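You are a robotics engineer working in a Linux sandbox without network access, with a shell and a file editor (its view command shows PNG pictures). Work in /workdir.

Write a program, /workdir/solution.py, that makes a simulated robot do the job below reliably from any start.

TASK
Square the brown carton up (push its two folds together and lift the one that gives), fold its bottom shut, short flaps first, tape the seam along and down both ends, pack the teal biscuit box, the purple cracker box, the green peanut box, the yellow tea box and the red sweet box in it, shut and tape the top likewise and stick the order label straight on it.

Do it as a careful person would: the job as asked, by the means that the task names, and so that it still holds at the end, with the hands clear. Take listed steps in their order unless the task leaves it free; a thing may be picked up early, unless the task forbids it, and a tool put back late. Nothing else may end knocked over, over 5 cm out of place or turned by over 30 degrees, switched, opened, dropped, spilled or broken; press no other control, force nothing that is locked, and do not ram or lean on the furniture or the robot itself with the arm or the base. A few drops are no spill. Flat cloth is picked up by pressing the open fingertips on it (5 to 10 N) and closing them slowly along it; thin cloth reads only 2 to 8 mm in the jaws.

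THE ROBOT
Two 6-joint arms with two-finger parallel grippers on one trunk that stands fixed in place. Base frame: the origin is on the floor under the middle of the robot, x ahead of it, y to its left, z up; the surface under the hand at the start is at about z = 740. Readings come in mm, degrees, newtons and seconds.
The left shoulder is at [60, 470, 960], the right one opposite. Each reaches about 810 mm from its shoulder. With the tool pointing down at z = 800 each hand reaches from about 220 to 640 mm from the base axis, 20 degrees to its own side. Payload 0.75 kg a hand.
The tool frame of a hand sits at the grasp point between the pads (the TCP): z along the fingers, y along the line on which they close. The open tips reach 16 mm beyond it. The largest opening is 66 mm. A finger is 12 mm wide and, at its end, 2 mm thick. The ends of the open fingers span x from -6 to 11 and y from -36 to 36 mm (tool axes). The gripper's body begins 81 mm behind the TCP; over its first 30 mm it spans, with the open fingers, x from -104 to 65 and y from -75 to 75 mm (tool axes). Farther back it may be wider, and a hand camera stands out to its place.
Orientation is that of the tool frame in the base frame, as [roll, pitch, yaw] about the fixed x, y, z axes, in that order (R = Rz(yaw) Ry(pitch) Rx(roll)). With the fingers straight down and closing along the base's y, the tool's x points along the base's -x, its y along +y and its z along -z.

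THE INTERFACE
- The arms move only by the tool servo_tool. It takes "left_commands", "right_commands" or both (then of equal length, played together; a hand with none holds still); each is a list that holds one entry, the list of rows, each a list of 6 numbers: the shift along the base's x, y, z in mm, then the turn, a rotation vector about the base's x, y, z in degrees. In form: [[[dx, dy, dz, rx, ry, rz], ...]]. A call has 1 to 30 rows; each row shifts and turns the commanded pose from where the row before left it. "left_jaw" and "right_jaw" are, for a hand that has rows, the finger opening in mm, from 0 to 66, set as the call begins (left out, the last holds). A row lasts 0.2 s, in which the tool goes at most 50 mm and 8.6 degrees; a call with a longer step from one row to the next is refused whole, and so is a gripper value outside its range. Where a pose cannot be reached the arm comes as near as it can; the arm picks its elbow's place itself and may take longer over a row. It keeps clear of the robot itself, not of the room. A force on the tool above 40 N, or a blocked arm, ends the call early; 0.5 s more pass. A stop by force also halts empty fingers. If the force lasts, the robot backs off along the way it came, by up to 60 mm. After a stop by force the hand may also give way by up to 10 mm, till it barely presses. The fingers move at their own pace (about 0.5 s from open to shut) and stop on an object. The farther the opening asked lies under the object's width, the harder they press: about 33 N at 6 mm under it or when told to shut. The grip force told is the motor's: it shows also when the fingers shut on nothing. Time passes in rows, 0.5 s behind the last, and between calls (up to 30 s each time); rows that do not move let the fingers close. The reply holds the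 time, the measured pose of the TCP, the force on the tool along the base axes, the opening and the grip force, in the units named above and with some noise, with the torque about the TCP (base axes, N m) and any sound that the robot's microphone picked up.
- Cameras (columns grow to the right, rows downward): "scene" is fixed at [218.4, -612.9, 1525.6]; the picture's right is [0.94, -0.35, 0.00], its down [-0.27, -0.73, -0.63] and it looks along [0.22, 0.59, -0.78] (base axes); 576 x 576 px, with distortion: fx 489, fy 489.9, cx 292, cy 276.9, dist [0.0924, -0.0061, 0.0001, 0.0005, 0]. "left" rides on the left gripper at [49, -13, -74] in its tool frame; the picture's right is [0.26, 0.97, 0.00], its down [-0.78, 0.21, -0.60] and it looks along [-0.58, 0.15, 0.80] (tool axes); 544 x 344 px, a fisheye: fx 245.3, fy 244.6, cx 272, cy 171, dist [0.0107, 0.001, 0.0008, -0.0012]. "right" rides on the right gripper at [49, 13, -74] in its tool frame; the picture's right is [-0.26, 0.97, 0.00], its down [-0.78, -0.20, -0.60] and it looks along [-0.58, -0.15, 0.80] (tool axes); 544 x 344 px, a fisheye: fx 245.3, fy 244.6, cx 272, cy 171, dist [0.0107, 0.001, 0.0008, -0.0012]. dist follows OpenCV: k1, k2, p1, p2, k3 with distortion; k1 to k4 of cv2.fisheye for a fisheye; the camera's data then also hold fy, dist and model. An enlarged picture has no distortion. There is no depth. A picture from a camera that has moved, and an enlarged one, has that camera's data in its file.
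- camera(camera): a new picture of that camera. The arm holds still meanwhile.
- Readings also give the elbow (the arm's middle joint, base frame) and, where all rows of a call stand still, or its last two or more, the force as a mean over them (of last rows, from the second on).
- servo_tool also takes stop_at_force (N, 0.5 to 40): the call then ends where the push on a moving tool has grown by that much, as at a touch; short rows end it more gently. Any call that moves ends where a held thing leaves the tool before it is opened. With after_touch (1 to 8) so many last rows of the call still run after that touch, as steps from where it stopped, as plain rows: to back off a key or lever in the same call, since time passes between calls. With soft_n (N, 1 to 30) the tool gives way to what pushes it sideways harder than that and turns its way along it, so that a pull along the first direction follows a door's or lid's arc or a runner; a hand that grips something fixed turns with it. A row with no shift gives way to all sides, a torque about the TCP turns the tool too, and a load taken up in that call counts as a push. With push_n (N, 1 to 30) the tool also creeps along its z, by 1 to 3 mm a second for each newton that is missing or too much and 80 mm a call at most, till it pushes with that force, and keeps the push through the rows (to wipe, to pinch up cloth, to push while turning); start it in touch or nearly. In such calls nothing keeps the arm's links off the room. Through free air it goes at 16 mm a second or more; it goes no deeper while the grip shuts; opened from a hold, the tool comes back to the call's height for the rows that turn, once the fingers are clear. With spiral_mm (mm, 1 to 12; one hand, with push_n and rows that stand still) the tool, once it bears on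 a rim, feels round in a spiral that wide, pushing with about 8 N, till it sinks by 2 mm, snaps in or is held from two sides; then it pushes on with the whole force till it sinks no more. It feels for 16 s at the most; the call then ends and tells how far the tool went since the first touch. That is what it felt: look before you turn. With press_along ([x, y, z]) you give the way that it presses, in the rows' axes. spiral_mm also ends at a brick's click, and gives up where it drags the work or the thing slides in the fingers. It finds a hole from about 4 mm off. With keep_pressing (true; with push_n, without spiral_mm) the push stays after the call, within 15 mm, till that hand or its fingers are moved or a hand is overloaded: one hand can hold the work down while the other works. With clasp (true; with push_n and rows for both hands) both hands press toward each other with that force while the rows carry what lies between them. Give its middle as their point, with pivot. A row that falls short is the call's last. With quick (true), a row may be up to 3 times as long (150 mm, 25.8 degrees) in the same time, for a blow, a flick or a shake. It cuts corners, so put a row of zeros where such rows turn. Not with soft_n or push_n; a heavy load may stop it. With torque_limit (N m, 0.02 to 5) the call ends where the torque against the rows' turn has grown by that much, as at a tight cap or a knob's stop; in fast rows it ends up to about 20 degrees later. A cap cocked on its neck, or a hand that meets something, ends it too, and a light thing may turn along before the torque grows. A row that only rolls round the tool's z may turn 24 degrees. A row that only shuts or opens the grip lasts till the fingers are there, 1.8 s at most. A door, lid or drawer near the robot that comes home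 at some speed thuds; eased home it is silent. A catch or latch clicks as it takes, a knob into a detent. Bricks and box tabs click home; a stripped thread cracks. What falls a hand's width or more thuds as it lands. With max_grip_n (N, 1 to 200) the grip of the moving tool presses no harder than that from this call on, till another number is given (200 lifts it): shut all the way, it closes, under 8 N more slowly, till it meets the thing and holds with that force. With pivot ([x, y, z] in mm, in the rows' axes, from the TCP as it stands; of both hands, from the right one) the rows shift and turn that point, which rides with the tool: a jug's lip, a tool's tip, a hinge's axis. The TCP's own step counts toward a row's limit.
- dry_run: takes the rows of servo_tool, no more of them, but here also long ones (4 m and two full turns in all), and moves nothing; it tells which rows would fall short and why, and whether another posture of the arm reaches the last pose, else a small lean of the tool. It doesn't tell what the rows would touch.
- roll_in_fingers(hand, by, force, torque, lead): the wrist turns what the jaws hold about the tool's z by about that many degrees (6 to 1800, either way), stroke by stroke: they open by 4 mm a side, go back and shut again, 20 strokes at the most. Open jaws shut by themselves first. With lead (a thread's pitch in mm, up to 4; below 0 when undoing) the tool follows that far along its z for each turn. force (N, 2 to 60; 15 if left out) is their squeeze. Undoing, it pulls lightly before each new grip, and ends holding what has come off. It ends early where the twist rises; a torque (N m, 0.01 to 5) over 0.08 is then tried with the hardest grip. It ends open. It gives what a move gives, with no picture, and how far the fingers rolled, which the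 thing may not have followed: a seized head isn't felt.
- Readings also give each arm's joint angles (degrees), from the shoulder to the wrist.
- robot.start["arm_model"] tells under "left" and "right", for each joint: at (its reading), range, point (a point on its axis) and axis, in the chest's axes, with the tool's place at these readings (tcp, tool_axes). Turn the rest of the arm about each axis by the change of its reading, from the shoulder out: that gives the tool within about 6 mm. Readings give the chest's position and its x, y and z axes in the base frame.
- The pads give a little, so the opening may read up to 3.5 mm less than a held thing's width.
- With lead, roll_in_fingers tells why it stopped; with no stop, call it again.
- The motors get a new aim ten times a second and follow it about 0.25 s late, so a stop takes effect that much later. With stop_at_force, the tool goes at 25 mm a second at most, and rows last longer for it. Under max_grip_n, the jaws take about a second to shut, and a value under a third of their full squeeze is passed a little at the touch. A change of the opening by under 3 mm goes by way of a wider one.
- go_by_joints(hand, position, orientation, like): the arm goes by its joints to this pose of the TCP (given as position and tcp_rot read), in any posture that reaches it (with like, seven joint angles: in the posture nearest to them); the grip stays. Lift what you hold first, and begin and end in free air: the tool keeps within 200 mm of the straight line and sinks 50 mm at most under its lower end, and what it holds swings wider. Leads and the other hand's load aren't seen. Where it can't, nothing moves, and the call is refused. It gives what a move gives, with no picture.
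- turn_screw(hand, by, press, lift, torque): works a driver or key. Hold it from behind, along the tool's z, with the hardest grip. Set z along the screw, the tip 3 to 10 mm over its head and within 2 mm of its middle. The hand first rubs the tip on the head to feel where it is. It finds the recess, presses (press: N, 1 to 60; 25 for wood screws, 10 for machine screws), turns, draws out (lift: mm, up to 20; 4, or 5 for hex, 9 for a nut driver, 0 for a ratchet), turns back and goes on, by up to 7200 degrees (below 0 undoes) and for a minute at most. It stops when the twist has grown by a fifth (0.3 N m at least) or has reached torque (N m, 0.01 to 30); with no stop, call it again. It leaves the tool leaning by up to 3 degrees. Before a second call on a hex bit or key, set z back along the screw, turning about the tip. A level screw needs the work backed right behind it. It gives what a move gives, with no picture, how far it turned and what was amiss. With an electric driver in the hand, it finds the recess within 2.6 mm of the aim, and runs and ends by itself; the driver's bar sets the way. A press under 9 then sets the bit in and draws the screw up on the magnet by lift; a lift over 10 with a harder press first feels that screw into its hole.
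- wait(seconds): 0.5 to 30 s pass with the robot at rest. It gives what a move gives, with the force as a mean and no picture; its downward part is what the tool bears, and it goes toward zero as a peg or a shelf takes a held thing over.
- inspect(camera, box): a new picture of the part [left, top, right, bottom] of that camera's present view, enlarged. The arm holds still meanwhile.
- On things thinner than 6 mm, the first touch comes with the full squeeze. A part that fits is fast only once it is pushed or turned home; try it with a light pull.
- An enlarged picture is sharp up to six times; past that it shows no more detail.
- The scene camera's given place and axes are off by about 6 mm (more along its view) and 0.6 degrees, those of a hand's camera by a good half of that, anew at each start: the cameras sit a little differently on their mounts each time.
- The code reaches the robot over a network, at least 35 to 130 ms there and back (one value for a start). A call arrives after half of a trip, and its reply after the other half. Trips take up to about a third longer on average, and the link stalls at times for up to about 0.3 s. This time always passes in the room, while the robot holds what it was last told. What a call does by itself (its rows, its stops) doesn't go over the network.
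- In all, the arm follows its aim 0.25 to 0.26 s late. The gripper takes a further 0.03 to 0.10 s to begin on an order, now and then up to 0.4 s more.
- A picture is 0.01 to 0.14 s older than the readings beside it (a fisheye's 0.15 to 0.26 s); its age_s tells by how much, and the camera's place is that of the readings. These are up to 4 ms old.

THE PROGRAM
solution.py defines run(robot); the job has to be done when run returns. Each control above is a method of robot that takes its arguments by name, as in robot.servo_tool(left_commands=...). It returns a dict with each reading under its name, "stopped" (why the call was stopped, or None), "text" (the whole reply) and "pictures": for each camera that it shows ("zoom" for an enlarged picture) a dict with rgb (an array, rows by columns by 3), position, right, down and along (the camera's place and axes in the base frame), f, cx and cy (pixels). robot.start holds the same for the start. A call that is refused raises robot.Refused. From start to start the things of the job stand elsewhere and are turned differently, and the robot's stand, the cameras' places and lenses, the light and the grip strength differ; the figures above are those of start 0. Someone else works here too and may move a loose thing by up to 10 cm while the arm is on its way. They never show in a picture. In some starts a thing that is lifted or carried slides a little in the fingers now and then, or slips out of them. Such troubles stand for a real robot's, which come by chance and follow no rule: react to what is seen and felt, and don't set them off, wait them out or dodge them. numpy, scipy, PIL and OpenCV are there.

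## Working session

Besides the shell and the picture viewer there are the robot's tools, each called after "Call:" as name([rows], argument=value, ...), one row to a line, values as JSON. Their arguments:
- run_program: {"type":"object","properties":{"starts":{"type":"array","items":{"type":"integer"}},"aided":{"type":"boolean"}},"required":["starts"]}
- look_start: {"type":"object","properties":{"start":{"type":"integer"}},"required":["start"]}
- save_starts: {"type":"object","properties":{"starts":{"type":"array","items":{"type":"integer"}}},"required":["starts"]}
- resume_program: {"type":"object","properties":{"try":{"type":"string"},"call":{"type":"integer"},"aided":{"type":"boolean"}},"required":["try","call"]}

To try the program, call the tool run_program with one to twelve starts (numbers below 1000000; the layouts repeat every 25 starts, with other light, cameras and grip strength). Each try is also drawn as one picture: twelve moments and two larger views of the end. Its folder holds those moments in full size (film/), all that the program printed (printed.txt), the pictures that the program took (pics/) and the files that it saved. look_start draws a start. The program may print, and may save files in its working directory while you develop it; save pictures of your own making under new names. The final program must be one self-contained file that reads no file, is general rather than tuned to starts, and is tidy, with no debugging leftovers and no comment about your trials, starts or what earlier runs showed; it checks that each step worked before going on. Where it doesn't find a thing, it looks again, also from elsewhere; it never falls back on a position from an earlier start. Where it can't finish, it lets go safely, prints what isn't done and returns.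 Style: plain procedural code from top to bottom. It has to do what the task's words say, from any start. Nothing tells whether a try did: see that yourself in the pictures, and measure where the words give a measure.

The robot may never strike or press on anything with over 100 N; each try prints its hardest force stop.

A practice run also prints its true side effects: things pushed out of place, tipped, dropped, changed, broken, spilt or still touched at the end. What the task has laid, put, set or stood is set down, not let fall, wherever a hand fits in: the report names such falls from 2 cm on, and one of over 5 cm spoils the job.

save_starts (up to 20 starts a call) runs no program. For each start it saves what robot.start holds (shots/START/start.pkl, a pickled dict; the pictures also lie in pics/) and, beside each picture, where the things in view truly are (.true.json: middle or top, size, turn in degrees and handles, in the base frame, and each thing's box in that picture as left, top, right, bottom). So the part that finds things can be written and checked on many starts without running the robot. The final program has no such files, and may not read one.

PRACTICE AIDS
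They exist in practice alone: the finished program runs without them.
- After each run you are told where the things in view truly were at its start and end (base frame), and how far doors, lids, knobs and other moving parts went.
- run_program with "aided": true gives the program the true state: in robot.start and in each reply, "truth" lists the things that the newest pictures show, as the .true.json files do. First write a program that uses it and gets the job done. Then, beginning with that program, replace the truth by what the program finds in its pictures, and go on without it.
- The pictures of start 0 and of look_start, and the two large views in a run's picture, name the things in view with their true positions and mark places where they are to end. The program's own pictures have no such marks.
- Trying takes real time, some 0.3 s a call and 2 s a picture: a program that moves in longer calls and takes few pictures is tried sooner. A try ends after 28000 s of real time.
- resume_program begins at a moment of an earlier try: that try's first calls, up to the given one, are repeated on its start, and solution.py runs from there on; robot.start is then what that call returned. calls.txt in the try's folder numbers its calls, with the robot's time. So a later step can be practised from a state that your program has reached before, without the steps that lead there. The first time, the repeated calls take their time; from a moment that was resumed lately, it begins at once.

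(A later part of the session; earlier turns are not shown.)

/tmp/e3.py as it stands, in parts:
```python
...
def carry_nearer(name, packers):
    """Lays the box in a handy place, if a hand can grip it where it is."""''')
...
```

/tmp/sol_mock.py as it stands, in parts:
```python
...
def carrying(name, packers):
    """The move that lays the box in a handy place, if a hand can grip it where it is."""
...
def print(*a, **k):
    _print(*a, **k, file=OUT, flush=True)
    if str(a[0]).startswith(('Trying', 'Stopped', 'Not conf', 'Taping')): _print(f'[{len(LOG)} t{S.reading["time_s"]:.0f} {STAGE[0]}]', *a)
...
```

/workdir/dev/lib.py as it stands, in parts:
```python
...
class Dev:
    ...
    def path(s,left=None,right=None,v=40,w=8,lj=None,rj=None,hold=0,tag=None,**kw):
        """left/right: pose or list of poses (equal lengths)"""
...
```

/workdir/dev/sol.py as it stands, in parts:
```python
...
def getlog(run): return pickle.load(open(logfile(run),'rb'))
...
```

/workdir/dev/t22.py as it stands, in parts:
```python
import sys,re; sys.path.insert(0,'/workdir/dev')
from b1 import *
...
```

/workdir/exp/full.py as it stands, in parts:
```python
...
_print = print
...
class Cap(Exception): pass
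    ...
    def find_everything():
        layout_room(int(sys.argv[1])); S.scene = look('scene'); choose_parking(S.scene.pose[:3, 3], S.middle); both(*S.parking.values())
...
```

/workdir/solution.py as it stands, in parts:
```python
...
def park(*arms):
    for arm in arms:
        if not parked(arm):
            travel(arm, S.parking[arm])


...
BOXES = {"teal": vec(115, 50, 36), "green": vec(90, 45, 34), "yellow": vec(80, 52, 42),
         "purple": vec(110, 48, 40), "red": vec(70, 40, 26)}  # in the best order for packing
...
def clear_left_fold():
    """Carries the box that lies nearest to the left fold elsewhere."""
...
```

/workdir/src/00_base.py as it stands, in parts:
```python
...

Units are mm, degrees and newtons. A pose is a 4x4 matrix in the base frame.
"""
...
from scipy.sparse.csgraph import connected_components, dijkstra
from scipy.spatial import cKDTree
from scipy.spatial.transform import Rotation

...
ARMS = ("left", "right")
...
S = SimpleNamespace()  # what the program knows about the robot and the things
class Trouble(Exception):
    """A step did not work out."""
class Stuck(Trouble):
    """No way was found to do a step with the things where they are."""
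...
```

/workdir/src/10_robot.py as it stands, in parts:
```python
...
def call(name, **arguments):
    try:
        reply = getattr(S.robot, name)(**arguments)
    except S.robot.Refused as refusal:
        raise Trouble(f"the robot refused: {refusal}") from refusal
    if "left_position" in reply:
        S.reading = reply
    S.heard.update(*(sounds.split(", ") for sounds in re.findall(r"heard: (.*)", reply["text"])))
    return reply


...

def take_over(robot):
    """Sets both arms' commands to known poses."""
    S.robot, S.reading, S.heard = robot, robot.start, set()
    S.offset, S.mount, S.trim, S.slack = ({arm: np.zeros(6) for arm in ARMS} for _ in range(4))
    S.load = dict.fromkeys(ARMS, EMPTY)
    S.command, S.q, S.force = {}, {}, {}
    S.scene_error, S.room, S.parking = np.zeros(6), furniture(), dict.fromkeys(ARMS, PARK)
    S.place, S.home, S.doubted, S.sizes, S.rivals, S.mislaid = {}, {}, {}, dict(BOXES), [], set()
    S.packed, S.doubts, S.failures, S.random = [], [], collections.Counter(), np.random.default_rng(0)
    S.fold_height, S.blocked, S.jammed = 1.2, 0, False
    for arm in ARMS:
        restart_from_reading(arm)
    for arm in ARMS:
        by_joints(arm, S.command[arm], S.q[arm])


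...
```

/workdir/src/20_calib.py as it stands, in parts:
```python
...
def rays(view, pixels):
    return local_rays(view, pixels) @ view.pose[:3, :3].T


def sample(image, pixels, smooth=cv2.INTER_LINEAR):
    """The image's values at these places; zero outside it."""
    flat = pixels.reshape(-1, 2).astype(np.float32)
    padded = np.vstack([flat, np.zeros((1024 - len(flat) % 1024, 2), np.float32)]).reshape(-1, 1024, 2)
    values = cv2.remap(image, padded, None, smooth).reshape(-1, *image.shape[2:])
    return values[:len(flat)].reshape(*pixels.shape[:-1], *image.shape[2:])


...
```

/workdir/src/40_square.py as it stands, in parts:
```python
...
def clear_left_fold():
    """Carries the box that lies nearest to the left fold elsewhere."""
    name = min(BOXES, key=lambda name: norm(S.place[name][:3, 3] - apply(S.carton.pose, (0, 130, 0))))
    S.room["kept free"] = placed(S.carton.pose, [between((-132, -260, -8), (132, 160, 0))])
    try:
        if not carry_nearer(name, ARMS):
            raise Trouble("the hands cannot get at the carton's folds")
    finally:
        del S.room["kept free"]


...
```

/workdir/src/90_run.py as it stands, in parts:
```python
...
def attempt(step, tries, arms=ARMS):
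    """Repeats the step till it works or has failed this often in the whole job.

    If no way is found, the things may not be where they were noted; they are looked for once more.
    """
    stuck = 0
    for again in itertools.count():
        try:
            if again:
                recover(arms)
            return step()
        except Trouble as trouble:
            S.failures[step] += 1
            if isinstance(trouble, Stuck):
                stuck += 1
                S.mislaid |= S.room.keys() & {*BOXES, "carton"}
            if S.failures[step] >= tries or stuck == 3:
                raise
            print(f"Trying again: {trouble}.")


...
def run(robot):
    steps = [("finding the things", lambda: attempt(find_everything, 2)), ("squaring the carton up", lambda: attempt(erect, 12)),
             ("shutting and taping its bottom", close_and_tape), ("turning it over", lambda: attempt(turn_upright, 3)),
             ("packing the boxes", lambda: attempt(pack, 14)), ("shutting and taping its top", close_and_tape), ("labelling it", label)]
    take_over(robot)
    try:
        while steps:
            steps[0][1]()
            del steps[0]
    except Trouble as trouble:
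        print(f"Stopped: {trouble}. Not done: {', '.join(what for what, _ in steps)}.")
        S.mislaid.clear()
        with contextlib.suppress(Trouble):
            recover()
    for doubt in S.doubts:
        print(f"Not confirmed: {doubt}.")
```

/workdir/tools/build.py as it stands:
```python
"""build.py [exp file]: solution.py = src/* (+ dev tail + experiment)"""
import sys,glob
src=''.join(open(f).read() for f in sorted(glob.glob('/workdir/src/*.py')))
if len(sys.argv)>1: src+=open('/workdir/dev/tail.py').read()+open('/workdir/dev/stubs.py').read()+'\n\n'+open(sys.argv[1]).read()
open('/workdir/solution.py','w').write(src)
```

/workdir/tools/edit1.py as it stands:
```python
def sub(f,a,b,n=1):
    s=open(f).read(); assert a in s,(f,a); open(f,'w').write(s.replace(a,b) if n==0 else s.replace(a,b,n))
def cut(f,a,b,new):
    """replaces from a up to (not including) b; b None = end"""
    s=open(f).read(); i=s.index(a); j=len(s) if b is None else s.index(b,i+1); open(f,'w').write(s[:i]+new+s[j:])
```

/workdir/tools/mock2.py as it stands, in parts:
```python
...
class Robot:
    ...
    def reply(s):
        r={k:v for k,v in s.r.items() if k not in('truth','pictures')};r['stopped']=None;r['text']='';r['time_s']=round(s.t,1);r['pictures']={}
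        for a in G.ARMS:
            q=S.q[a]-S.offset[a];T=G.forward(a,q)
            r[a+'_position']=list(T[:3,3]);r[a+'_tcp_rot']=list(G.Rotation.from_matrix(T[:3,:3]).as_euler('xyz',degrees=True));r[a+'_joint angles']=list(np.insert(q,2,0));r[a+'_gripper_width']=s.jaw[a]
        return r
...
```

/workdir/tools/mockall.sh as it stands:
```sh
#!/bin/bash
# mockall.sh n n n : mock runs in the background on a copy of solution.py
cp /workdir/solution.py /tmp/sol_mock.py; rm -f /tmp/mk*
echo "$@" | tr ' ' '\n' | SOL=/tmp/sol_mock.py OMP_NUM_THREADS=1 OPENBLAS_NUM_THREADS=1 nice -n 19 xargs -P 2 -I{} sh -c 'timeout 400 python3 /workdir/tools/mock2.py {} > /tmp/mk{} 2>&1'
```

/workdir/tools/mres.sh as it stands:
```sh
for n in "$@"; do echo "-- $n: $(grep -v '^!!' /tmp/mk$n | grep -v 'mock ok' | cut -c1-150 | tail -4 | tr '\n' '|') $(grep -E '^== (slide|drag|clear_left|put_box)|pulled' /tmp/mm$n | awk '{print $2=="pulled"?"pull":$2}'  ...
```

```bash
cd /workdir; sed -n 30,210p src/00_base.py; cat src/20_calib.py
```

```text
FRICTION = np.array([0.18, 0.5, 0.42, 0.25, 0.2, 0.25])  # degrees of lag
LOAD_FRICTION = np.array([0, 0.04, 0, 0, 0, 0])  # degrees of lag per N m
HEAVY = 3  # a load of more newtons than this strains the arm
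FINGERTIP = np.array([2.5, 0, 16])
UP = np.array([0, 0, 1.0])
PARK = np.array([5, -48, 136, 0, 72, 0.0])
EMPTY = SimpleNamespace(name=None, blocks=[], points=np.zeros((0, 3)), weight=0, centre=np.zeros(3), contact=FINGERTIP, seat=0)

S = SimpleNamespace()  # what the program knows about the robot and the things


class Trouble(Exception):
    """A step did not work out."""


class Stuck(Trouble):
    """No way was found to do a step with the things where they are."""


# ---------------------------------------------------------------- geometry

def vec(*values):
    return np.array(values, float)


def unit(v):
    return np.asarray(v, float) / norm(v)[..., None]


def norm(v):
    return np.sqrt(np.einsum("...i,...i", v, v))


def sin(angle):
    return math.sin(math.radians(angle))


def cos(angle):
    return math.cos(math.radians(angle))


def wrap(angle, period=360):
    return (angle + period / 2) % period - period / 2


def heading(v):
    return math.degrees(math.atan2(v[1], v[0]))


def rx(a):
    return np.array([[1, 0, 0], [0, cos(a), -sin(a)], [0, sin(a), cos(a)]])


def ry(a):
    return np.array([[cos(a), 0, sin(a)], [0, 1, 0], [-sin(a), 0, cos(a)]])


def rz(a):
    return np.array([[cos(a), -sin(a), 0], [sin(a), cos(a), 0], [0, 0, 1]])


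def rotation(rotvec):
    return cv2.Rodrigues(np.radians(np.asarray(rotvec, float)))[0]


def rotvec(R):
    return np.degrees(cv2.Rodrigues(R)[0][:, 0])


def pose(p=(0, 0, 0), R=np.eye(3)):
    T = np.zeros((4, 4))
    T[:3, :3], T[:3, 3], T[3, 3] = R, p, 1
    return T


def inverse(T):
    return pose(-T[:3, :3].T @ T[:3, 3], T[:3, :3].T)


def apply(T, points):
    return np.asarray(points, float) @ T[:3, :3].T + T[:3, 3]


def shifted(T, v):
    return pose(T[:3, 3] + v, T[:3, :3])


def about(point, R):
    """The turn R about a point."""
    return pose(point - R @ np.asarray(point, float), R)


def frame(z, y):
    x = unit(np.cross(y, z))
    return np.column_stack([x, np.cross(unit(z), x), unit(z)])


def difference(T0, T1):
    return np.concatenate([T1[:3, 3] - T0[:3, 3], rotvec(T1[:3, :3] @ T0[:3, :3].T)])


def stepped(T, step):
    return pose(T[:3, 3] + step[:3], rotation(step[3:]) @ T[:3, :3])


def aim(towards, tilt, roll=0):
    """Fingers leaning by tilt from straight down; at roll 0 they close level, camera underneath."""
    return rz(towards) @ ry(-tilt) @ np.diag([-1.0, 1, -1]) @ rz(roll)


def tip(point, R, local=FINGERTIP):
    """The tool pose that has the middle between the fingertips, or another point of the hand, at this point."""
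    return pose(point - R @ local, R)


# ---------------------------------------------------------------- kinematics

def chain(arm, q):
    """The tool pose, and a point on each joint's axis with that axis."""
    s = MIRROR[arm]
    R1 = rz(s * q[0])
    R2 = R1 @ ry(q[1])
    R3 = R2 @ ry(q[2])
    R4 = R3 @ rz(s * q[3])
    R6 = R4 @ ry(q[4]) @ rz(s * q[5])
    elbow = SHOULDER[arm] + R2 @ vec(60, 0, 300)
    wrist = elbow + R3[:, 2] * FOREARM
    points = np.array([SHOULDER[arm], SHOULDER[arm], elbow, wrist, wrist, wrist])
    axes = np.array([s * UP, R1[:, 1], R1[:, 1], s * R3[:, 2], R4[:, 1], s * R6[:, 2]])
    return pose(wrist + R6[:, 2] * HAND, R6), points, axes


def forward(arm, q):
    return chain(arm, q)[0]


def solutions(arm, T):
    """The joint angles for a tool pose, with the wrist bent either way."""
    s = MIRROR[arm]
    x, y, z = (T[:3, 3] - T[:3, 2] * HAND - SHOULDER[arm]).tolist()
    c = (x * x + y * y + z * z - UPPER_ARM ** 2 - FOREARM ** 2) / (2 * UPPER_ARM * FOREARM)
    if abs(c) > 1:
        return []
    swing, bend = heading((x, y)), math.degrees(math.acos(c))
    lean = heading((z, math.hypot(x, y))) - heading((UPPER_ARM + FOREARM * c, FOREARM * sin(bend)))
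    M = (ry(-lean - bend) @ rz(-swing) @ T[:3, :3]).tolist()
    q4, q6 = heading((M[0][2], M[1][2])), heading((-M[2][0], M[2][1]))
    q5 = math.degrees(math.acos(min(1, max(-1, M[2][2]))))
    base = (s * swing, lean - ELBOW_OFFSET, bend + ELBOW_OFFSET)
    return [vec(*base, s * q4, q5, s * q6), vec(*base, s * wrap(q4 + 180), -q5, s * wrap(q6 + 180))]


def nearest(arm, T, q):
    """The joint angles for a tool pose that follow on from q, or None."""
    if not (options := solutions(arm, T)):
        return None
    changes = wrap(np.array(options) - q)
    return q + changes[np.abs(changes).sum(1).argmin()]


def margin(q):
    """How far the joints are from their limits."""
    return min((q - JOINT_LOW).min(), (JOINT_HIGH - q).min())


def torques(arm, q, force, local):
    """The joint torques (N m) with which a point of the hand presses with this force."""
    T, points, axes = chain(arm, q)
    return (np.cross(apply(T, local) - points, force) * axes).sum(1) / 1000


def weight_torques(arm, q):
    T, points, axes = chain(arm, q)
    shoulder, elbow, wrist = points[1:4]
    masses = ((7.8, shoulder + 0.7 * (elbow - shoulder), 2), (7.4, elbow + 0.55 * (wrist - elbow), 3),
              (7.6, apply(T, (-7, 0, -104)), 6))
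    return sum((np.cross(at - points, UP * newtons) * axes).sum(1) * (np.arange(6) < joints)
               for newtons, at, joints in masses) / 1000


# ---------------------------------------------------------------- cameras and their calibration

SURVEY = np.array([[29, 32, 60, 0, 86, 91], [79, 9, 124, -77, 73, 161], [56, -9, 141, -53, 79, 38],
                   [67, -4, 126, -80, 66, -12], [27, 29, 72, 32, 82, -8], [10, 37, 66, 59, 88, -140],
                   [-19, -21, 148, 75, 54, -38]], float)
TEXTURED_PLANES = ((pose((0, 0, 770)), (250, 760, -700, 420)),
                   (pose((810, 0, 850), frame((-0.87, 0, 0.49), (0, 1, 0))), (-130, 160, -900, 400)))
OPEN_FINGERS = np.array([[(0, 116), (55, 124), (196, 94), (198, 132), (144, 242), (114, 320), (130, 344), (0, 344)],
                         [(349, 132), (332, 160), (351, 260), (356, 344), (544, 344), (534, 236), (505, 216), (470, 214)]])
SHUT_FINGERS = np.array([[(150, 150), (195, 150), (274, 114), (276, 150), (262, 240), (255, 320), (262, 344), (80, 344)],
                         [(274, 114), (262, 150), (264, 260), (264, 344), (450, 344), (425, 215), (405, 185), (360, 170)]])


def true_camera(view, offset, mount, scene_error):
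    if view.camera == "scene":
        return stepped(view.given, scene_error)
    arm = view.camera
    local = inverse(forward(arm, view.q)) @ view.given
    return forward(arm, view.q + offset[arm]) @ stepped(local, mount[arm])


def as_view(camera, picture):
    u, _, vt = np.linalg.svd(np.column_stack([picture[k] for k in ("right", "down", "along")]))
    view = SimpleNamespace(camera=camera, rgb=np.ascontiguousarray(picture["rgb"]),
                           given=pose(picture["position"], u @ vt), model=picture.get("model"),
                           dist=picture.get("dist"), centre=vec(picture["cx"], picture["cy"]),
                           focal=vec(picture["f"], picture.get("fy", picture["f"])),
                           q=None if camera == "scene" else read_joints(camera))
    view.pose = true_camera(view, S.offset, S.mount, S.scene_error)
    view.arms = [b for arm in ARMS if arm != camera for b in arm_blocks(arm, S.q[arm], opening(arm))]
    view.free, view.maps = np.ones(view.rgb.shape[:2], np.uint8), {}
    if view.model == "fisheye":
        free = cv2.circle(0 * view.free, (272, 171), 266, 1, -1)
        for finger in SHUT_FINGERS + (OPEN_FINGERS - SHUT_FINGERS) * opening(camera) / 66:
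            cv2.fillPoly(free, [finger.astype(np.int32)], 0)
        view.free = free if camera == "left" else free[:, ::-1].copy()
    return view


def look(camera):
    return as_view(camera, call("camera", camera=camera)["pictures"][camera])


def distortion(view, r):
    """The factor by which the lens stretches the radius r."""
    if not view.model:
        return 1 + 0 * r
    k = view.dist if view.model == "fisheye" else (view.dist[0], view.dist[1], view.dist[4], 0)
    r2 = r * r
    return 1 + r2 * (k[0] + r2 * (k[1] + r2 * (k[2] + r2 * k[3])))


def project(view, points):
    """Picture coordinates; pixel (0, 0) has its middle at (0, 0)."""
    x, y, z = np.float32(np.tensordot(view.pose[:3, :3].T, points, (1, -1)).T - view.pose[:3, 3] @ view.pose[:3, :3]).T
    across = np.sqrt(x * x + y * y) + 1e-6
    r = np.minimum(np.arctan2(across, z), 1.5)
    if view.model != "fisheye":
        r = np.tan(np.minimum(r, 1.1))
    scale = r * distortion(view, r) / across
    return np.stack([p * scale * f + c - 0.5 for p, f, c in zip((x, y), view.focal.tolist(), view.centre.tolist())], -1)


def local_rays(view, pixels):
    p = (np.asarray(pixels, float) + 0.5 - view.centre) / view.focal
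    seen = r = norm(p) + 1e-9
    for _ in range(6):
        r = seen / distortion(view, r)
    angle = r if view.model == "fisheye" else np.arctan(r)
    return np.concatenate([p * (np.sin(angle) / seen)[..., None], np.cos(angle)[..., None]], -1)


def rays(view, pixels):
    return local_rays(view, pixels) @ view.pose[:3, :3].T


def sample(image, pixels, smooth=cv2.INTER_LINEAR):
    """The image's values at these places; zero outside it."""
    flat = pixels.reshape(-1, 2).astype(np.float32)
    padded = np.vstack([flat, np.zeros((1024 - len(flat) % 1024, 2), np.float32)]).reshape(-1, 1024, 2)
    values = cv2.remap(image, padded, None, smooth).reshape(-1, *image.shape[2:])
    return values[:len(flat)].reshape(*pixels.shape[:-1], *image.shape[2:])


def plane_features(view, plane, extent, step=1.2):
    """Keypoints of the picture as it would look from straight above the plane."""
    x, y = np.meshgrid(np.arange(extent[0], extent[1], step), np.arange(extent[3], extent[2], -step))
    points = apply(plane, np.dstack([x, y, 0 * x]))
    pixels = project(view, points)
    flat = sample(cv2.cvtColor(view.rgb, cv2.COLOR_RGB2GRAY), pixels, cv2.INTER_CUBIC)
    usable = sample(view.free, pixels, cv2.INTER_NEAREST) * (unit(view.pose[:3, 3] - points) @ plane[:3, 2] > 0.3)
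    sift = cv2.SIFT_create(1200, contrastThreshold=0.02)
    keys, marks = sift.detectAndCompute(flat, cv2.erode(usable, np.ones((7, 7))))
    if marks is None:
        keys, marks = [], np.zeros((0, 128), np.float32)
    at = (np.array([k.pt for k in keys]).reshape(-1, 2) - 0.25) * step
    points = apply(plane, np.column_stack([extent[0] + at[:, 0], extent[3] - at[:, 1], 0 * at[:, 0]]))
    return SimpleNamespace(points=points, rays=local_rays(view, project(view, points)),
                           marks=np.sqrt(marks / marks.sum(1, keepdims=True)), turns=vec(*[k.angle for k in keys]))


def matched_points(views, features, strict):
    """Points seen in three or more views: for each sighting its view, its point's number, its ray and its place."""
    first = np.cumsum([0] + [len(f.points) for f in features])
    links = [np.zeros((0, 2), int)]
    for (i, a), (j, b) in itertools.combinations(enumerate(features), 2):
        if min(len(a.points), len(b.points)) < 5:
            continue
        alike = a.marks @ b.marks.T
        alike[norm(a.points[:, None] - b.points) > (60 if strict else 130)] = 0
        alike[np.abs(wrap(a.turns[:, None] - b.turns)) > 25] = 0
        if strict:
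            A, B = views[i].pose, views[j].pose
            planes = unit(np.cross(A[:3, 3] - B[:3, 3], a.rays @ A[:3, :3].T))
            alike[np.abs(planes @ B[:3, :3] @ b.rays.T) > 0.015] = 0
        partner, (second, best) = alike.argmax(1), np.partition(alike, -2, axis=1)[:, -2:].T
        good = (alike.argmax(0)[partner] == np.arange(len(partner))) & (1 - best < 0.5 * (1 - np.maximum(second, 0.8)))
        if good.sum() >= 4:
            links.append(np.column_stack([first[i] + np.flatnonzero(good), first[j] + partner[good]]))
    links = np.vstack(links)
    label = connected_components(coo_matrix((np.ones(len(links)), links.T), shape=(first[-1],) * 2), False)[1]
    kept = np.flatnonzero(np.bincount(label)[label] >= 3)
    return (np.searchsorted(first, kept, "right") - 1, label[kept],
            np.vstack([f.rays for f in features])[kept], np.vstack([f.points for f in features])[kept])


def adjust(views, bundle, heights=None):
    """Fits joint offsets, camera mounts and points to the sightings. Returns the sightings' errors in pixels."""
    def cameras(x, among):
        return [true_camera(v, dict(zip(ARMS, (x[:6], x[6:12]))), dict(zip(ARMS, (x[12:18], x[18:24]))), x[24:])
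                for v in among]

    spread = np.r_[[1, 1, 1, 3, 3, 3] * 2, [2.5, 2.5, 2.5, 0.3, 0.3, 0.3] * 2, [8, 8, 8, 0.6, 0.6, 0.6]] / 2
    x = np.concatenate([*S.offset.values(), *S.mount.values(), S.scene_error])
    view_of, point_of, points = bundle.view, bundle.point, bundle.points
    side = unit(np.cross(bundle.rays, (0, 1, 0)))
    sides = np.stack([side, np.cross(bundle.rays, side)], 1) * 245
    for n in range(18):
        poses = np.array(cameras(x, views))
        moves = np.array([[difference(a, b) * 100 for a, b in zip(poses, cameras(x + 0.01 * e, views))]
                          for e in np.eye(30)]).transpose(1, 2, 0)
        axes = np.einsum("nij,nkj->nki", poses[view_of, :3, :3], sides)
        line = points[point_of] - poses[view_of, :3, 3]
        miss = np.einsum("nki,ni->nk", axes, unit(line))
        weight = (1 + (norm(miss) / max(0.7, 20 * 0.6 ** n)) ** 2) ** (-0.5 if n < 7 else -1)
        by_point = (axes - miss[..., None] * unit(line)[:, None]) * (weight / norm(line))[:, None, None]
        by_turn = np.radians(np.cross(axes, unit(line)[:, None])) * weight[:, None, None]
        by_x = np.concatenate([-by_point, by_turn], 2) @ moves[view_of]
        errors = miss * weight[:, None]
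        own, mixed = np.tile(np.eye(3) * 1e-5, (len(points), 1, 1)), np.zeros((len(points), 3, 30))
        pull = np.zeros((len(points), 3))
        np.add.at(own, point_of, by_point.transpose(0, 2, 1) @ by_point)
        np.add.at(mixed, point_of, by_point.transpose(0, 2, 1) @ by_x)
        np.add.at(pull, point_of, np.einsum("nki,nk->ni", by_point, errors))
        if heights is not None:
            known = heights > 0
            own[known, 2, 2] += 0.5
            pull[known, 2] += 0.5 * (points[known, 2] - heights[known])
        own = np.linalg.inv(own)
        flat = by_x.reshape(-1, 30)
        normal = flat.T @ flat + np.diag(spread ** -2.0) - mixed.reshape(-1, 30).T @ (own @ mixed).reshape(-1, 30)
        slope = flat.T @ errors.ravel() + x / spread ** 2 - np.einsum("nij,ni->j", own @ mixed, pull)
        step = -np.linalg.solve(normal, slope)
        x = x + step
        points -= np.einsum("nij,nj->ni", own, pull + mixed @ step)
    S.offset, S.mount, S.scene_error = dict(zip(ARMS, (x[:6], x[6:12]))), dict(zip(ARMS, (x[12:18], x[18:24]))), x[24:]
    for view, T in zip(views, cameras(x, views)):
        view.pose = T
    return norm(miss)


def calibrate(views):
    """Finds the joints' zero errors and the cameras' true places from what the views have in common."""
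    features = [[plane_features(view, *plane) for view in views] for plane in TEXTURED_PLANES]
    for strict in (False, True):
        found = [matched_points(views, of_plane, strict) for of_plane in features]
        labels = np.concatenate([2 * f[1] + k for k, f in enumerate(found)])
        view_of, _, directions, places = (np.concatenate(part) for part in zip(*found))
        point_of = np.unique(labels, return_inverse=True)[1]
        if len(point_of) < 200:
            raise Trouble("the pictures have too little in common to calibrate the arms")
        points = np.array([np.median(places[point_of == k], 0) for k in range(point_of.max() + 1)])
        bundle = SimpleNamespace(view=view_of, point=point_of, rays=directions, points=points)
        bundle.errors = adjust(views, bundle)
    return bundle


def survey(middle):
    """Pictures of the table, whose things lie round this y, from both hands in very different postures."""
    views, turn = [], vec(np.clip(-middle / 10, -5, 25), 0, 0, 0, 0, 0)
    for q in SURVEY:
        both(q + turn, q - turn, speed=45, turn=8, jaws=dict.fromkeys(ARMS, 66), hold=1)
        views += [look(arm) for arm in ARMS]
    both(*S.parking.values(), speed=45, turn=8)
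    S.scene = look("scene")
    return views + [S.scene]


def close_up(point, size):
    """An enlarged picture from the fixed camera of a place that is this wide."""
    half = min(size / 2 * S.scene.focal[0] / norm(point - S.scene.pose[:3, 3]), 287)
    u, v = np.clip(project(S.scene, point), half, 576 - half)
    box = [int(u - half), int(v - half), int(u + half), int(v + half)]
    return as_view("scene", call("inspect", camera="scene", box=box)["pictures"]["zoom"])


def views_of(point, size):
    """New pictures from those cameras that have the place in sight. The hands' cameras lag."""
    views = [close_up(point, size)]
    for arm in ARMS:
        x, y, z = apply(inverse(where(arm)), point) - (49, 0, -74)
        if norm((x, y, z)) < 520 and unit((x, y, z)) @ (-0.58, -0.15 * MIRROR[arm], 0.8) > 0.55:
            call("wait", seconds=0.5)
            views.append(look(arm))
    return views


def viewing_options(arm, point, normal):
    """Poses in which the hand's camera has a free view of a point on a surface that faces this way."""
    options, camera, things = [], vec(49, 13 * MIRROR[arm], -74), [b for blocks in S.room.values() for b in blocks]
    for towards, tilt, roll, distance in itertools.product(range(-180, 180, 30), (10, 30, 50), (0, 180), (210, 290)):
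        R = aim(towards, tilt, roll)
        sight = R @ unit((-0.42, -0.11 * MIRROR[arm], 0.9))
        if -sight @ normal > 0.45 and not hidden(point - sight * distance, point[None], things, 25)[0]:
            options.append(option([tip(point - sight * distance, R, camera)], 25 * (1 + sight @ normal) + distance / 40))
    return options


def idle_arms():
    return [arm for arm in ARMS if not S.load[arm].name and not S.force[arm].any()]


def peer(point, normal):
    """Pictures of the point from nearby: one, from the idle hand that gets the best view of it, or none."""
    ranked = [(best.score, arm, best.first) for arm in idle_arms()
              if (best := choose(arm, viewing_options(arm, point, normal), 66, least=14))]
    if not ranked:
        return []
    _, arm, q = max(ranked)
    travel(arm, q, 66)
    call("wait", seconds=0.5)
    view = look(arm)
    park(arm)
    return [view]
```

```bash
cd /workdir; cat src/15_room.py src/75_flip.py; tools/mres.sh 4 11
```

```text
# ---------------------------------------------------------------- keeping clear of things

def block(T, size):
    return SimpleNamespace(pose=T, half=vec(*size) / 2)


def between(low, high):
    return block(pose((vec(*low) + high) / 2), vec(*high) - low)


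def placed(T, blocks):
    return [block(T @ b.pose, 2 * b.half) for b in blocks]


def surface(blocks, step=17):
    """Points all over the blocks."""
    points = [np.zeros((0, 3))]
    for b in blocks:
        grid = np.array(list(itertools.product(*(np.linspace(-1, 1, math.ceil(2 * h / step) + 1) for h in b.half))))
        points.append(apply(b.pose, grid[(np.abs(grid) == 1).any(1)] * b.half))
    return np.vstack(points)


def furniture():
    poster = pose((810, 0, 850), frame((-0.87, 0, 0.49), (0, 1, 0)))
    return {"table": [between((255, -1500, TABLE - 100), (1000, 1500, TABLE))],
            "bench": [between((-300, -900, 0), (172, 900, 832))],
            "poster": placed(poster, [between((-130, -1500, -100), (260, 1500, 0))])}


def hand_blocks(arm):
    """The gripper's body with both cameras and the wrist, in the tool frame."""
    return [between((-23, -75, -99), (19, 75, -75)), between((-40, -22, -135), (28, 22, -95)),
            block(pose((-90, 0, -116), ry(24)), (48, 50, 26)), between((-70, -12, -135), (-40, 12, -112)),
            block(pose((40, 13 * MIRROR[arm], -83)), (46, 22, 20)), between((-34, -34, -222), (34, 34, -135))]


@functools.cache
def hand_points(arm, jaw):
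    fingers = [(x, side * (jaw / 2 + y), 16 - back) for back in range(0, 90, 8) for side in (-1, 1)
               for x in (-3 - min(0.38 * back, 26), 8 + min(0.27 * back, 18))
               for y in (0.07 * back, 2 + min(0.42 * back, 22))]
    return np.vstack([fingers, surface(hand_blocks(arm))])


def arm_blocks(arm, q, jaw, load=EMPTY):
    """The whole arm, in the base frame."""
    T, joints, axes = chain(arm, q)
    links = [block(pose((a + b) / 2, frame(b - a, axes[1])), (width, width, norm(b - a) + 40))
             for a, b, width in ((joints[1], joints[2], 90), (joints[2], joints[3], 60))]
    fingers = [between((-6 - x, -jaw / 2 - y, z - 30), (10 + x, jaw / 2 + y, z))
               for x, y, z in ((6, 10, 16), (16, 20, -14), (20, 24, -44))]
    return links + placed(T, hand_blocks(arm) + fingers + load.blocks)


def stacked(blocks):
    poses = np.array([b.pose for b in blocks])
    return poses[:, :3, :3], np.einsum("bji,bj->bi", poses[:, :3, :3], poses[:, :3, 3]), np.array([b.half for b in blocks])


def obstacles(arm, ignore=()):
    other = ARMS[arm == "left"]
    room = {**S.room, other: arm_blocks(other, S.q[other], opening(other), S.load[other])}
    return stacked([b for name, blocks in room.items() if name not in ignore for b in blocks])


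def distances(points, stack):
    """For each of the stacked blocks the distance of the nearest point; negative inside."""
    axes, centres, half = stack
    out = np.abs(points @ axes - centres[:, None]) - half[:, None]
    return (norm(np.maximum(out, 0)) + np.minimum(out.max(-1), 0)).min(1)


def free_round(name, blocks):
    """How far a thing would be from the others if it took up these blocks."""
    others = [b for thing, parts in S.room.items() if thing not in (name, "table") for b in parts]
    return distances(surface(blocks, 25), stacked(others)).min()


def clearance(arm, q, stack, jaw, load=EMPTY):
    T, joints, _ = chain(arm, q)
    points = apply(T, np.vstack([hand_points(arm, round(jaw)), load.points]))
    near = distances(points[::12], stack) < 110
    hand = distances(points, [part[near] for part in stack]).min(initial=60)
    return min(hand, distances(np.linspace(joints[2], joints[3], 8), stack).min() - 32)


def follow(arm, q, way):
    """The joint angles along straight lines through the poses, or None where the arm cannot do that smoothly."""
    path = [q]
    for start, end in zip(way, way[1:]):
        step = difference(start, end)
        count = math.ceil(max(norm(step[:3]) / 25, norm(step[3:]) / 8, 1))
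        for t in np.arange(1, count + 1) / count:
            path.append(nearest(arm, stepped(start, step * t), path[-1]))
            if path[-1] is None or np.abs(path[-1] - path[-2]).max() > 30:
                return None
    return path


def ease(path):
    """How far, in degrees, a path keeps from the joints' limits, the straight elbow and the straight wrist."""
    path = np.array(path)
    return min(margin(path), path[:, 2].min() - ELBOW_OFFSET - 12, 2 * np.abs(path[:, 4]).min() - 10)


def choose(arm, options, jaw, ignore=(), load=EMPTY, least=3):
    """The best of several options, each with a way of poses and a cost; None if the arm can follow none of them.

    The option is given its first and last joint angles and a score.
    """
    stack, paths, best = obstacles(arm, ignore), [], None
    for option in options:
        for q in solutions(arm, option.way[0])[:option.wrists]:
            path = follow(arm, q, option.way) if ease([q]) > 4 else None
            if path and ease(path) > 4:
                paths.append((min(ease(path), 14) - 0.02 * (abs(q[3]) + abs(q[5]) / 2) - option.cost, path, option))
    for merit, path, option in sorted(paths, key=lambda entry: -entry[0]):
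        if best and merit + 16 <= best.score:
            break
        room = 16
        for q in path[::-1]:
            room = min(room, clearance(arm, q, stack, jaw, load)) if room >= least else room
        if room >= least and (not best or merit + room > best.score):
            best = SimpleNamespace(**vars(option), first=path[0], last=path[-1], score=merit + room)
    return best


def option(way, cost=0.0, wrists=2, **more):
    return SimpleNamespace(way=way, cost=cost, wrists=wrists, **more)


def laden(way, cost=0.0, **more):
    """An option for a hand with a box or the gun in it, which cannot go through the straight wrist."""
    return option(way, cost, 1, **more)


def route(arm, target, jaw, samples, berth):
    """Joint angles to go through on the way to the target: the shortest clear way over a few likely postures, if there is one."""
    stack, load, start = obstacles(arm), S.load[arm], S.q[arm]
    ends = [(forward(arm, q)[:3, 3], clearance(arm, q, stack, jaw, load)) for q in (start, target)]

    def clear(q, flips=False):
        T = forward(arm, q)
        wanted = min(berth, *(room - 3 + berth / 220 * norm(T[:3, 3] - at) for at, room in ends))
        if flips and abs(q[4]) < 16:  # go_by_joints wants more room
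            wanted = berth + 12 if T[2, 3] > TABLE + 140 or not load.name else math.inf
        return seated(T, load) and clearance(arm, q, stack, jaw, load) > wanted

    nodes = [start, target]
    for q in (start, target):
        T = forward(arm, q)
        ways_out = [UP * 40, UP * 90, UP * 170, UP * 260, -T[:3, 2] * 50, UP * 80 - T[:3, 2] * 100]
        nodes += [nearest(arm, shifted(T, out), q) for out in ways_out]
    for _ in range(samples):
        share = np.clip(S.random.uniform(-0.15, 1.15), 0, 1)
        nodes.append(start + (target - start) * share + S.random.normal((0, -20, 0, 0, 0, 0), (22, 20, 22, 30, 30, 30)))
    nodes = nodes[:2] + [q for q in nodes[2:] + [PARK] if q is not None and ease([q]) > 4 and q[2] < 152
                         and max(q[4] * np.sign((start[4], target[4]))) > 20 and clear(q)]
    nodes, tools = np.array(nodes), np.array([forward(arm, q)[:3, 3] for q in nodes])
    lengths = np.maximum(norm(tools - tools[:, None]), 3.5 * np.abs(nodes - nodes[:, None]).max(-1))
    costs, proven = lengths + 40 + 200 * (np.outer(nodes[:, 4], nodes[:, 4]) < 0), set()
    while (before := dijkstra(costs, indices=1, return_predecessors=True)[1])[0] >= 0:
        path = [0]
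        while path[-1] != 1:
            path.append(before[path[-1]])
        for i, j in zip(path, path[1:]):
            steps = np.linspace(nodes[i], nodes[j], math.ceil(costs[i, j] / 18) + 1)[1:-1]
            if (i, j) not in proven and not all(clear(q, nodes[i, 4] * nodes[j, 4] < 0) for q in S.random.permutation(steps)):
                costs[i, j] = costs[j, i] = np.inf
                break
            proven.add((i, j))
        else:
            return [nodes[i] for i in path[1:]]
    return None


def run_way(arm, path, jaw=None, **options):
    """Like go, for a way on which nothing should stop the hand."""
    reason = go(arm, path, jaw, **options)
    if reason:
        raise Trouble(f"the {arm} arm was stopped: {reason}")


def run_regardless(arm, path, jaw=None, **options):
    """Like run_way, where it does no harm if the work slips out of the fingers on the way."""
    for _ in range(3):
        reason, path = go(arm, path, jaw, **options), path[-1] if isinstance(path, list) else path
        if not reason:
            return
        if "left the tool" not in reason:
            break
    raise Trouble(f"the {arm} arm was stopped: {reason}")


def both(left, right, **options):
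    reason = move(left, right, **options)
    if reason:
        raise Trouble(f"the arms were stopped: {reason}")


def travel(arm, target, jaw=None, speed=38):
    """Takes the arm through free air to these joint angles. Through the straight wrist it has to go by its joints."""
    routes = (route(arm, target, max(opening(arm), jaw or 0), *effort) for effort in ((70, 26), (150, 26), (250, 18), (350, 10)))
    way, postures = [S.q[arm]], next(filter(None, routes), None)
    if not postures:
        raise Trouble(f"the {arm} arm finds no clear way")
    for q in postures:
        last = way[-1]
        if last[4] * q[4] < 0:
            shares = sorted(np.clip((vec(-14, 14) - last[4]) / (q[4] - last[4]), 0, 1))
            before, after = (last + (q - last) * share for share in shares)
            run_way(arm, way[1:] + [before], jaw, speed=speed, turn=speed / 5)
            by_joints(arm, servo_pose(arm, after, np.zeros(3), 0, 0), after)
            way = [after]
        way.append(q)
    run_way(arm, way[1:], jaw, speed=speed, turn=speed / 5)


def first_hit(eye, directions, blocks):
    """How far rays from the eye go till they meet one of the blocks."""
    reach, directions = np.full(directions.shape[:-1], 1e4, np.float32), np.float32(directions)
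    for b in blocks:
        enter, leave = 0, reach
        for axis, half in zip(np.float32(b.pose[:3, :3].T), np.float32(b.half)):
            slope = 1 / (directions @ axis + 1e-9)
            middle, spread = np.float32((b.pose[:3, 3] - eye) @ axis) * slope, half * np.abs(slope)
            enter, leave = np.maximum(enter, middle - spread), np.minimum(leave, middle + spread)
        reach = np.where(enter < leave, enter, reach)
    return reach


def hidden(eye, points, blocks, short=4):
    """Which of the points one of the blocks hides from the eye."""
    return first_hit(eye, unit(points - eye), blocks) < norm(points - eye) - short


def choose_parking(eye, middle):
    """Each arm is to fold up where it hides least of the table round this y from the fixed camera."""
    work = np.array(list(itertools.product(range(270, 660, 40), middle + np.arange(-420, 341, 40), (760, 930))), float)
    postures = [PARK + (turn, 0, 0, 0, 0, 0) for turn in (0, 20, -20, 40, -40, 55, -60, 70, 85)]
    S.parking = {arm: min(postures, key=lambda q: hidden(eye, work, arm_blocks(arm, q, 66)).sum() + abs(q[0] - PARK[0]) / 10)
                 for arm in ARMS}


def parked(arm):
    return np.abs(S.q[arm] - S.parking[arm]).max() < 1


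def park(*arms):
    for arm in arms:
        if not parked(arm):
            travel(arm, S.parking[arm])


def back_off(arm):
    """The hand stops pressing, lets go of what it does not carry, and gets clear of what it touches."""
    if S.load[arm].name in (None, "carton"):
        S.load[arm] = EMPTY
        go(arm, S.q[arm], min(66, opening(arm) + 26), hold=2, max_grip_n=200)
    here, stack = where(arm), obstacles(arm)
    ways = [[here, shifted(here, UP * up - here[:3, 2] * back)] for up, back in ((55, 10), (35, 40), (0, 55), (20, 0))]
    paths = [path for way in ways if (path := follow(arm, S.q[arm], way)) and margin(path) > 0]
    rooms = [sum(min(clearance(arm, path[k], stack, opening(arm), S.load[arm]), 15) for k in (1, -1)) for path in paths]
    go(arm, paths[np.argmax(rooms)] if paths else S.q[arm], speed=12)


def approach(arm, options, jaw, what, ignore=(), least=3):
    """Takes the arm to the beginning of the best option and returns that."""
    best = choose(arm, options, jaw, ignore, S.load[arm], least)
    if not best:
        raise Trouble(f"the {arm} hand cannot get at {what}")
    travel(arm, best.first, None if S.load[arm].name else jaw)
    return best


def load_of(name, blocks, weight, centre, contact=FINGERTIP, seat=0):
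    """What a hand carries, in its tool frame. With seat (1 or -1) its weight has to turn it that way round y."""
    return SimpleNamespace(name=name, blocks=blocks, points=surface(blocks, 22), weight=weight, centre=centre, contact=contact, seat=seat)


def take_up(arm, load, held):
    """The hand carries a thing from the table, with the tool in this pose in the thing's frame."""
    S.load[arm], S.held = load, held
    S.room.pop(load.name, None)
    S.mislaid.discard(load.name)


def seated(T, load):
    return load.seat * np.cross(T[:3, :3] @ load.centre, -UP * load.weight) @ T[:3, 1] > -90


# ---------------------------------------------------------------- turning the carton over

CLASP_HEIGHT, CLASP_LIFT, CLASP_FORCE = 112, 165, 8


def turning_over(start, end, sense):
    """The poses of the carton's frame, raised to the height at which it is clasped: up, round and down."""
    stages = [(0, CLASP_HEIGHT), *((t, CLASP_LIFT) for t in np.linspace(0, 1, 13)), (1, CLASP_LIFT - 15),
              (1, LEGS + HEIGHT - CLASP_HEIGHT)]
    poses = [stepped(start, difference(start, end) * t) @ pose(UP * height, rx(sense * 180 * t)) for t, height in stages]
    for C in poses[1:-2]:
        C[0, 3] += max(0, 350 - apply(C, (HALF_LONG, 0, 0))[0])
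    return poses


def clasp_way(poses, side, turns):
    """A hand's way on the carton's left (1) or right (-1) end, from clear of the wall to clear of it again."""
    way = [C @ tip(vec(side * HALF_LONG, 0, 0), R) for C, R in zip(poses, turns)]
    return [shifted(way[0], poses[0][:3, 0] * 18 * side + UP * 8), *way, shifted(way[-1], poses[-1][:3, 0] * 15 * side + UP * 10)]


def driver_options(start, end):
    """The left hand turns the carton with its spread fingertips, on which it rocks to keep off the table."""
    options = []
    for sense, roll, first, last in itertools.product((1, -1), (0, 180), (15, 30, 42), (20, 32, 45)):
        pitches = [first] + [0] * 13 + [-0.7 * last, -last]
        way = clasp_way(turning_over(start, end, sense), 1, [aim(180, 90 - pitch, roll) for pitch in pitches])
        options.append(option(way, (first + last) / 20))
    return options


def pivot_options(poses, wall=math.inf):
    """The carton turns on the right hand's closed fingertips. The hand keeps off a wall that rises this far above them."""
    options = []
    for oblique, tilt, roll in itertools.product((-55, -45, -35, -20), (36, 50, 60, 70), (-60, 0, 60, 120, 180)):
        R = aim(oblique, tilt, roll)
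        body = apply(tip(vec(0, 0, 0), R), surface(hand_blocks("right")))
        if R[0, 2] > 0.42 and body[body[:, 2] < wall + 15, 0].max(initial=-math.inf) < -18:
            options.append(option(clasp_way(poses, -1, itertools.repeat(R)), 25 * (1 - R[0, 2])))
    return options


def clasp(poses, drivers, pivots, outcomes):
    """Both hands press on the carton's ends while they take it through the poses. The last outcome is the one intended."""
    left_way = approach("left", drivers, 60, "the carton's left end", ["carton"], least=0).way
    right_way = approach("right", pivots, 0, "the carton's right end", ["carton"], least=0).way
    look_again("carton", 36)
    left, right = ([pressing(T, sign * CLASP_FORCE * C[:3, 0]) for T, C in zip(way[1:], poses)]
                   for way, sign in ((left_way, -1), (right_way, 1)))
    settle(*ARMS)
    S.rivals = outcomes
    S.mislaid.add("carton")
    both([left_way[1], left[0]], [right_way[1], right[0]], speed=6, hold=2)
    mark("clasped")
    both(left[1:], right[1:], speed=11, turn=5, hold=2)
    mark("moved")
    both(left_way[-2:], right_way[-2:], speed=8)
    note_carton(S.rivals.pop())
    park(*ARMS)
    find("carton")


def turning_options(carton, place):
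    poses = turning_over(carton.pose, place, 0)
    return poses, driver_options(carton.pose, place), pivot_options(poses)


def turn_over(place):
    clasp(*turning_options(S.carton, place), [S.carton, standing(place, 0)])


def sliding_options(carton, place):
    """The left hand's spread fingertips and the right hand's closed ones shove the carton along the table."""
    poses = [stepped(carton.pose, difference(carton.pose, place) * t) @ pose(UP * (70 + carton.legs / 2)) for t in np.linspace(0, 1, 6)]
    drivers = [option(clasp_way(poses, 1, itertools.repeat(aim(180, tilt))), abs(tilt - 50) / 5) for tilt in (35, 42, 50, 60)]
    return poses, drivers, pivot_options(poses, surface(carton_blocks(carton))[:, 2].max() - poses[0][2, 3])


def slide_carton(place):
    park(*ARMS)
    step = difference(S.carton.pose, place)
    clasp(*sliding_options(S.carton, place), [changed(S.carton, pose=stepped(S.carton.pose, step * t)) for t in (0.5, 1)])


def towing_options(carton, place):
    """One hand reaches down an open flap, pinches the wall under it and drags the carton along the table."""
    step, options = difference(carton.pose, place), []
    poses = [stepped(carton.pose, step * t) for t in np.linspace(0, 1, 5)]
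    if free_round("carton", [b for C in poses[1:] for b in carton_blocks(changed(carton, pose=C))]) > 0:
        for side, tilt, roll in itertools.product(np.flatnonzero(np.equal(carton.flaps, 0)), (0, -15, 15), (0, 180)):
            hinge = flap_frame(carton, side, 0)
            way = [C @ inverse(carton.pose) @ hinge @ tip(-UP * 10, aim(90, tilt, roll)) for C in poses]
            cost = abs(tilt) / 5 + abs(hinge[:3, 1] @ step[:3]) / 10
            options.append(option([shifted(way[0], UP * 105), *way, shifted(way[-1], UP * 105)], cost))
    return options


def tow_carton(arm, place):
    park(*ARMS)
    _, grasp, *way, away = close_in(arm, "carton", towing_options(S.carton, place), 44).way
    S.mislaid.add("carton")
    run_way(arm, grasp, speed=15)
    run_way(arm, grasp, 0, hold=3)
    run_regardless(arm, way, speed=8, turn=3)
    note_carton(changed(S.carton, pose=place))
    run_way(arm, goal(arm), 30, hold=2)
    run_way(arm, away, speed=20)
    park(arm)
    find("carton")
-- 4:  
-- 11:   1 drag_tube 
```

```bash
cd /workdir; tools/mres.sh 4 11; cat > /tmp/e.py <<'E'
exec(open('/workdir/tools/edit1.py').read())
sub('40_square.py','''        if not carry_nearer(name, ARMS):
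            raise Trouble("the hands cannot get at the carton's folds")
    finally:
        del S.room["kept free"]
''','''        carry = carrying(name, ARMS)
    finally:
        del S.room["kept free"]
    if not carry:
        raise Stuck("the hands cannot get at the carton's folds")
    carry()
''')
sub('40_square.py','''    try:
        carry = carrying(name, ARMS)
    finally:
        del S.room["kept free"]
''','''    carry = carrying(name, ARMS)
    del S.room["kept free"]
''')
sub('00_base.py','from scipy.spatial import cKDTree\n','')
cut('20_calib.py','def rays(','def sample(','')
sub('90_run.py','''    take_over(robot)
    try:
        while steps:''','''    try:
        take_over(robot)
        while steps:''')
sub('90_run.py','''    except Trouble as trouble:
        print(f"Stopped''','''    except Exception as trouble:  # whatever went wrong, the hands have to let go
        print(f"Stopped''')
sub('90_run.py','contextlib.suppress(Trouble)','contextlib.suppress(Exception)')
sub('10_robot.py','''    S.heard.update(*(sounds.split(", ") for sounds in re.findall(r"heard: (.*)", reply["text"])))
''','''    S.heard.update(re.findall(r"\\w+", str(reply.get("heard", ""))))
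''')
sub('00_base.py','''Units are mm''','''The arms and cameras are first calibrated on pictures of the table. Things are found by matching models of them to the
pictures, and every step is checked afterwards and repeated if need be.

Units are mm''')
E
cd src; python3 /tmp/e.py; cd ..; python3 - <<'E'
import sys; sys.path.insert(0,'/workdir/dev')
from b1 import *
st,log=getlog('084_start177'); print({repr(e[2].get('heard')) for e in log if 'heard' in e[2]}); print(sum('heard:' in e[2].get('text','') for e in log), sum('heard' in e[2] for e in log))
E
cat tools/mock2.py | head -60
```

```text
-- 4:  
-- 11:   1 drag_tube 
{"'rip'", "'rip, snap, rip'", "'rip, rip, rip'", "'snap'"}
17 17
"""runs solution.py against a kinematic stand-in"""
import sys,os,copy,pickle;import numpy as np;os.chdir('/tmp')
g={};exec(compile(open(os.environ.get('SOL','/workdir/solution.py')).read(),os.environ.get('SOL','/workdir/solution.py'),'exec'),g);g['MOCK'][0]=True
from types import SimpleNamespace;G=SimpleNamespace(**g);S=G.S
class Robot:
    Refused=KeyError
    def __init__(s):
        s.start=pickle.load(open(f'/workdir/shots/{sys.argv[1] if len(sys.argv)>1 else 2}/start.pkl','rb'));s.r=s.start;s.t=0;s.n=0;s.pics=dict(s.start['pictures'])
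        s.q={a:np.delete(np.array(s.r[a+'_joint angles']),2) for a in G.ARMS};s.cmd={a:G.forward(a,s.q[a]) for a in G.ARMS};s.jaw={a:66 for a in G.ARMS}
    def sync(s,S,log):
        s.r=S.reading;s.cmd=copy.deepcopy(S.command);s.q={a:G.nearest(a,s.cmd[a],S.q[a]) for a in G.ARMS};s.n=len(log);s.jaw={a:s.r[a+'_gripper_width'] for a in G.ARMS}
    def reply(s):
        r={k:v for k,v in s.r.items() if k not in('truth','pictures')};r['stopped']=None;r['text']='';r['time_s']=round(s.t,1);r['pictures']={}
        for a in G.ARMS:
            q=S.q[a]-S.offset[a];T=G.forward(a,q)
            r[a+'_position']=list(T[:3,3]);r[a+'_tcp_rot']=list(G.Rotation.from_matrix(T[:3,:3]).as_euler('xyz',degrees=True));r[a+'_joint angles']=list(np.insert(q,2,0));r[a+'_gripper_width']=s.jaw[a]
        return r
    def servo_tool(s,**k):
        s.n+=1;seq={a:[s.q[a]] for a in G.ARMS}
        for a in G.ARMS:
            s.jaw[a]=k.get(a+'_jaw',s.jaw[a]) if k.get(a+'_jaw')!=0 else g['mock_width'](a);rows=k.get(a+'_commands',[[]])[0];worst=99;q5=99;jump=0
            for w in rows:
                assert np.linalg.norm(w[:3])<=50 and np.linalg.norm(w[3:])<=8.6
                s.cmd[a]=G.stepped(s.cmd[a],np.array(w));q=G.nearest(a,s.cmd[a],s.q[a])
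                if q is None: worst=-99;continue
                jump=max(jump,np.abs(q-s.q[a]).max());s.q[a]=q;worst=min(worst,G.margin(q),72-q[1]);q5=min(q5,abs(q[4]));seq[a].append(q)
            if rows: n=len(rows)
            if worst<2 or jump>20: print(f'!! call {s.n} {a} margin {worst:.0f} q5 {q5:.0f} jump {jump:.0f}',s.q[a],s.cmd[a][:3,3])
        s.t+=.2*n+.6
        if 'check_rows' in g: g['check_rows'](s.n,seq,s.jaw)
        return s.reply()
    def go_by_joints(s,hand,position,orientation,like):
        s.n+=1;s.cmd[hand]=G.pose(position,G.Rotation.from_euler('xyz',orientation,degrees=True).as_matrix());s.q[hand]=G.nearest(hand,s.cmd[hand],np.delete(np.array(like),2));return s.reply()
    def wait(s,seconds): s.n+=1;s.t+=seconds;return s.reply()
    def camera(s,camera,**k): s.n+=1;return {'pictures':{camera:s.pics[camera],'zoom':s.pics[camera]},'stopped':None,'text':''}
    inspect=camera
R=Robot();g['run'](R);print('mock ok, time',round(R.t),'calls',R.n)
```

```bash
cd /workdir; ps aux | grep mock2 | head; tail -3 /tmp/mm4 /tmp/mm11 /tmp/mk4 /tmp/mk11 /tmp/m1.txt | cut -c1-200
```

```text
agent    21672  0.0  0.0   3660  2420 ?        SN   12:27   0:00 xargs -P 2 -I{} sh -c timeout 400 python3 /workdir/tools/mock2.py {} > /tmp/mk{} 2>&1
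agent    21673  0.0  0.1   5260  4212 ?        SN   12:27   0:00 sh -c timeout 400 python3 /workdir/tools/mock2.py 4 > /tmp/mk4 2>&1
agent    21674  0.0  0.1   5260  4156 ?        SN   12:27   0:00 sh -c timeout 400 python3 /workdir/tools/mock2.py 11 > /tmp/mk11 2>&1
agent    21675  0.0  0.0   7696  3232 ?        SN   12:27   0:00 timeout 400 python3 /workdir/tools/mock2.py 4
agent    21676  0.0  0.0   7696  3208 ?        SN   12:27   0:00 timeout 400 python3 /workdir/tools/mock2.py 11
agent    21804  0.0  0.0   4320  2696 ?        S    12:28   0:00 grep mock2tail: option used in invalid context -- 3
```

```bash
cd /workdir; sleep 14; tools/mres.sh 4 11; python3 tools/build.py exp/full.py; cp solution.py /tmp/s2.py; cat >> /tmp/s2.py <<'E'

def run(robot):
    take_over(robot); find_everything(); park(*ARMS); clear_left_fold(); _print('cleared', {n: S.place[n][:2,3].round() for n in BOXES})
E
(SOL=/tmp/s2.py OMP_NUM_THREADS=1 timeout 100 python3 tools/mock2.py 8 2>&1 | tail -4 | cut -c1-250) & tools/mockall.sh 4; wait; tools/mres.sh 4; python3 tools/clean.py; python3 -c "import solution; print(solution.run)"
```

```text
-- 4:  
-- 11: end 922.6 cpu 46 in smooth_label|  1 drag_tube 1 pull 3 put_box 2 slide_carton 
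cleared {'teal': array([464., 193.]), 'green': array([581.,  68.]), 'yellow': array([635., 245.]), 'purple': array([345., 265.]), 'red': array([586., -61.])}
mock ok, time 21 calls 15
-- 4: end 869.2 cpu 89 in smooth_label|  1 put_box 3 slide_carton 
unused globals {'run'}
S attrs odd {}
2789 lines; longest 147 ; prints 4 ; mark 0
<function run at 0x7fdc889efe20>
```

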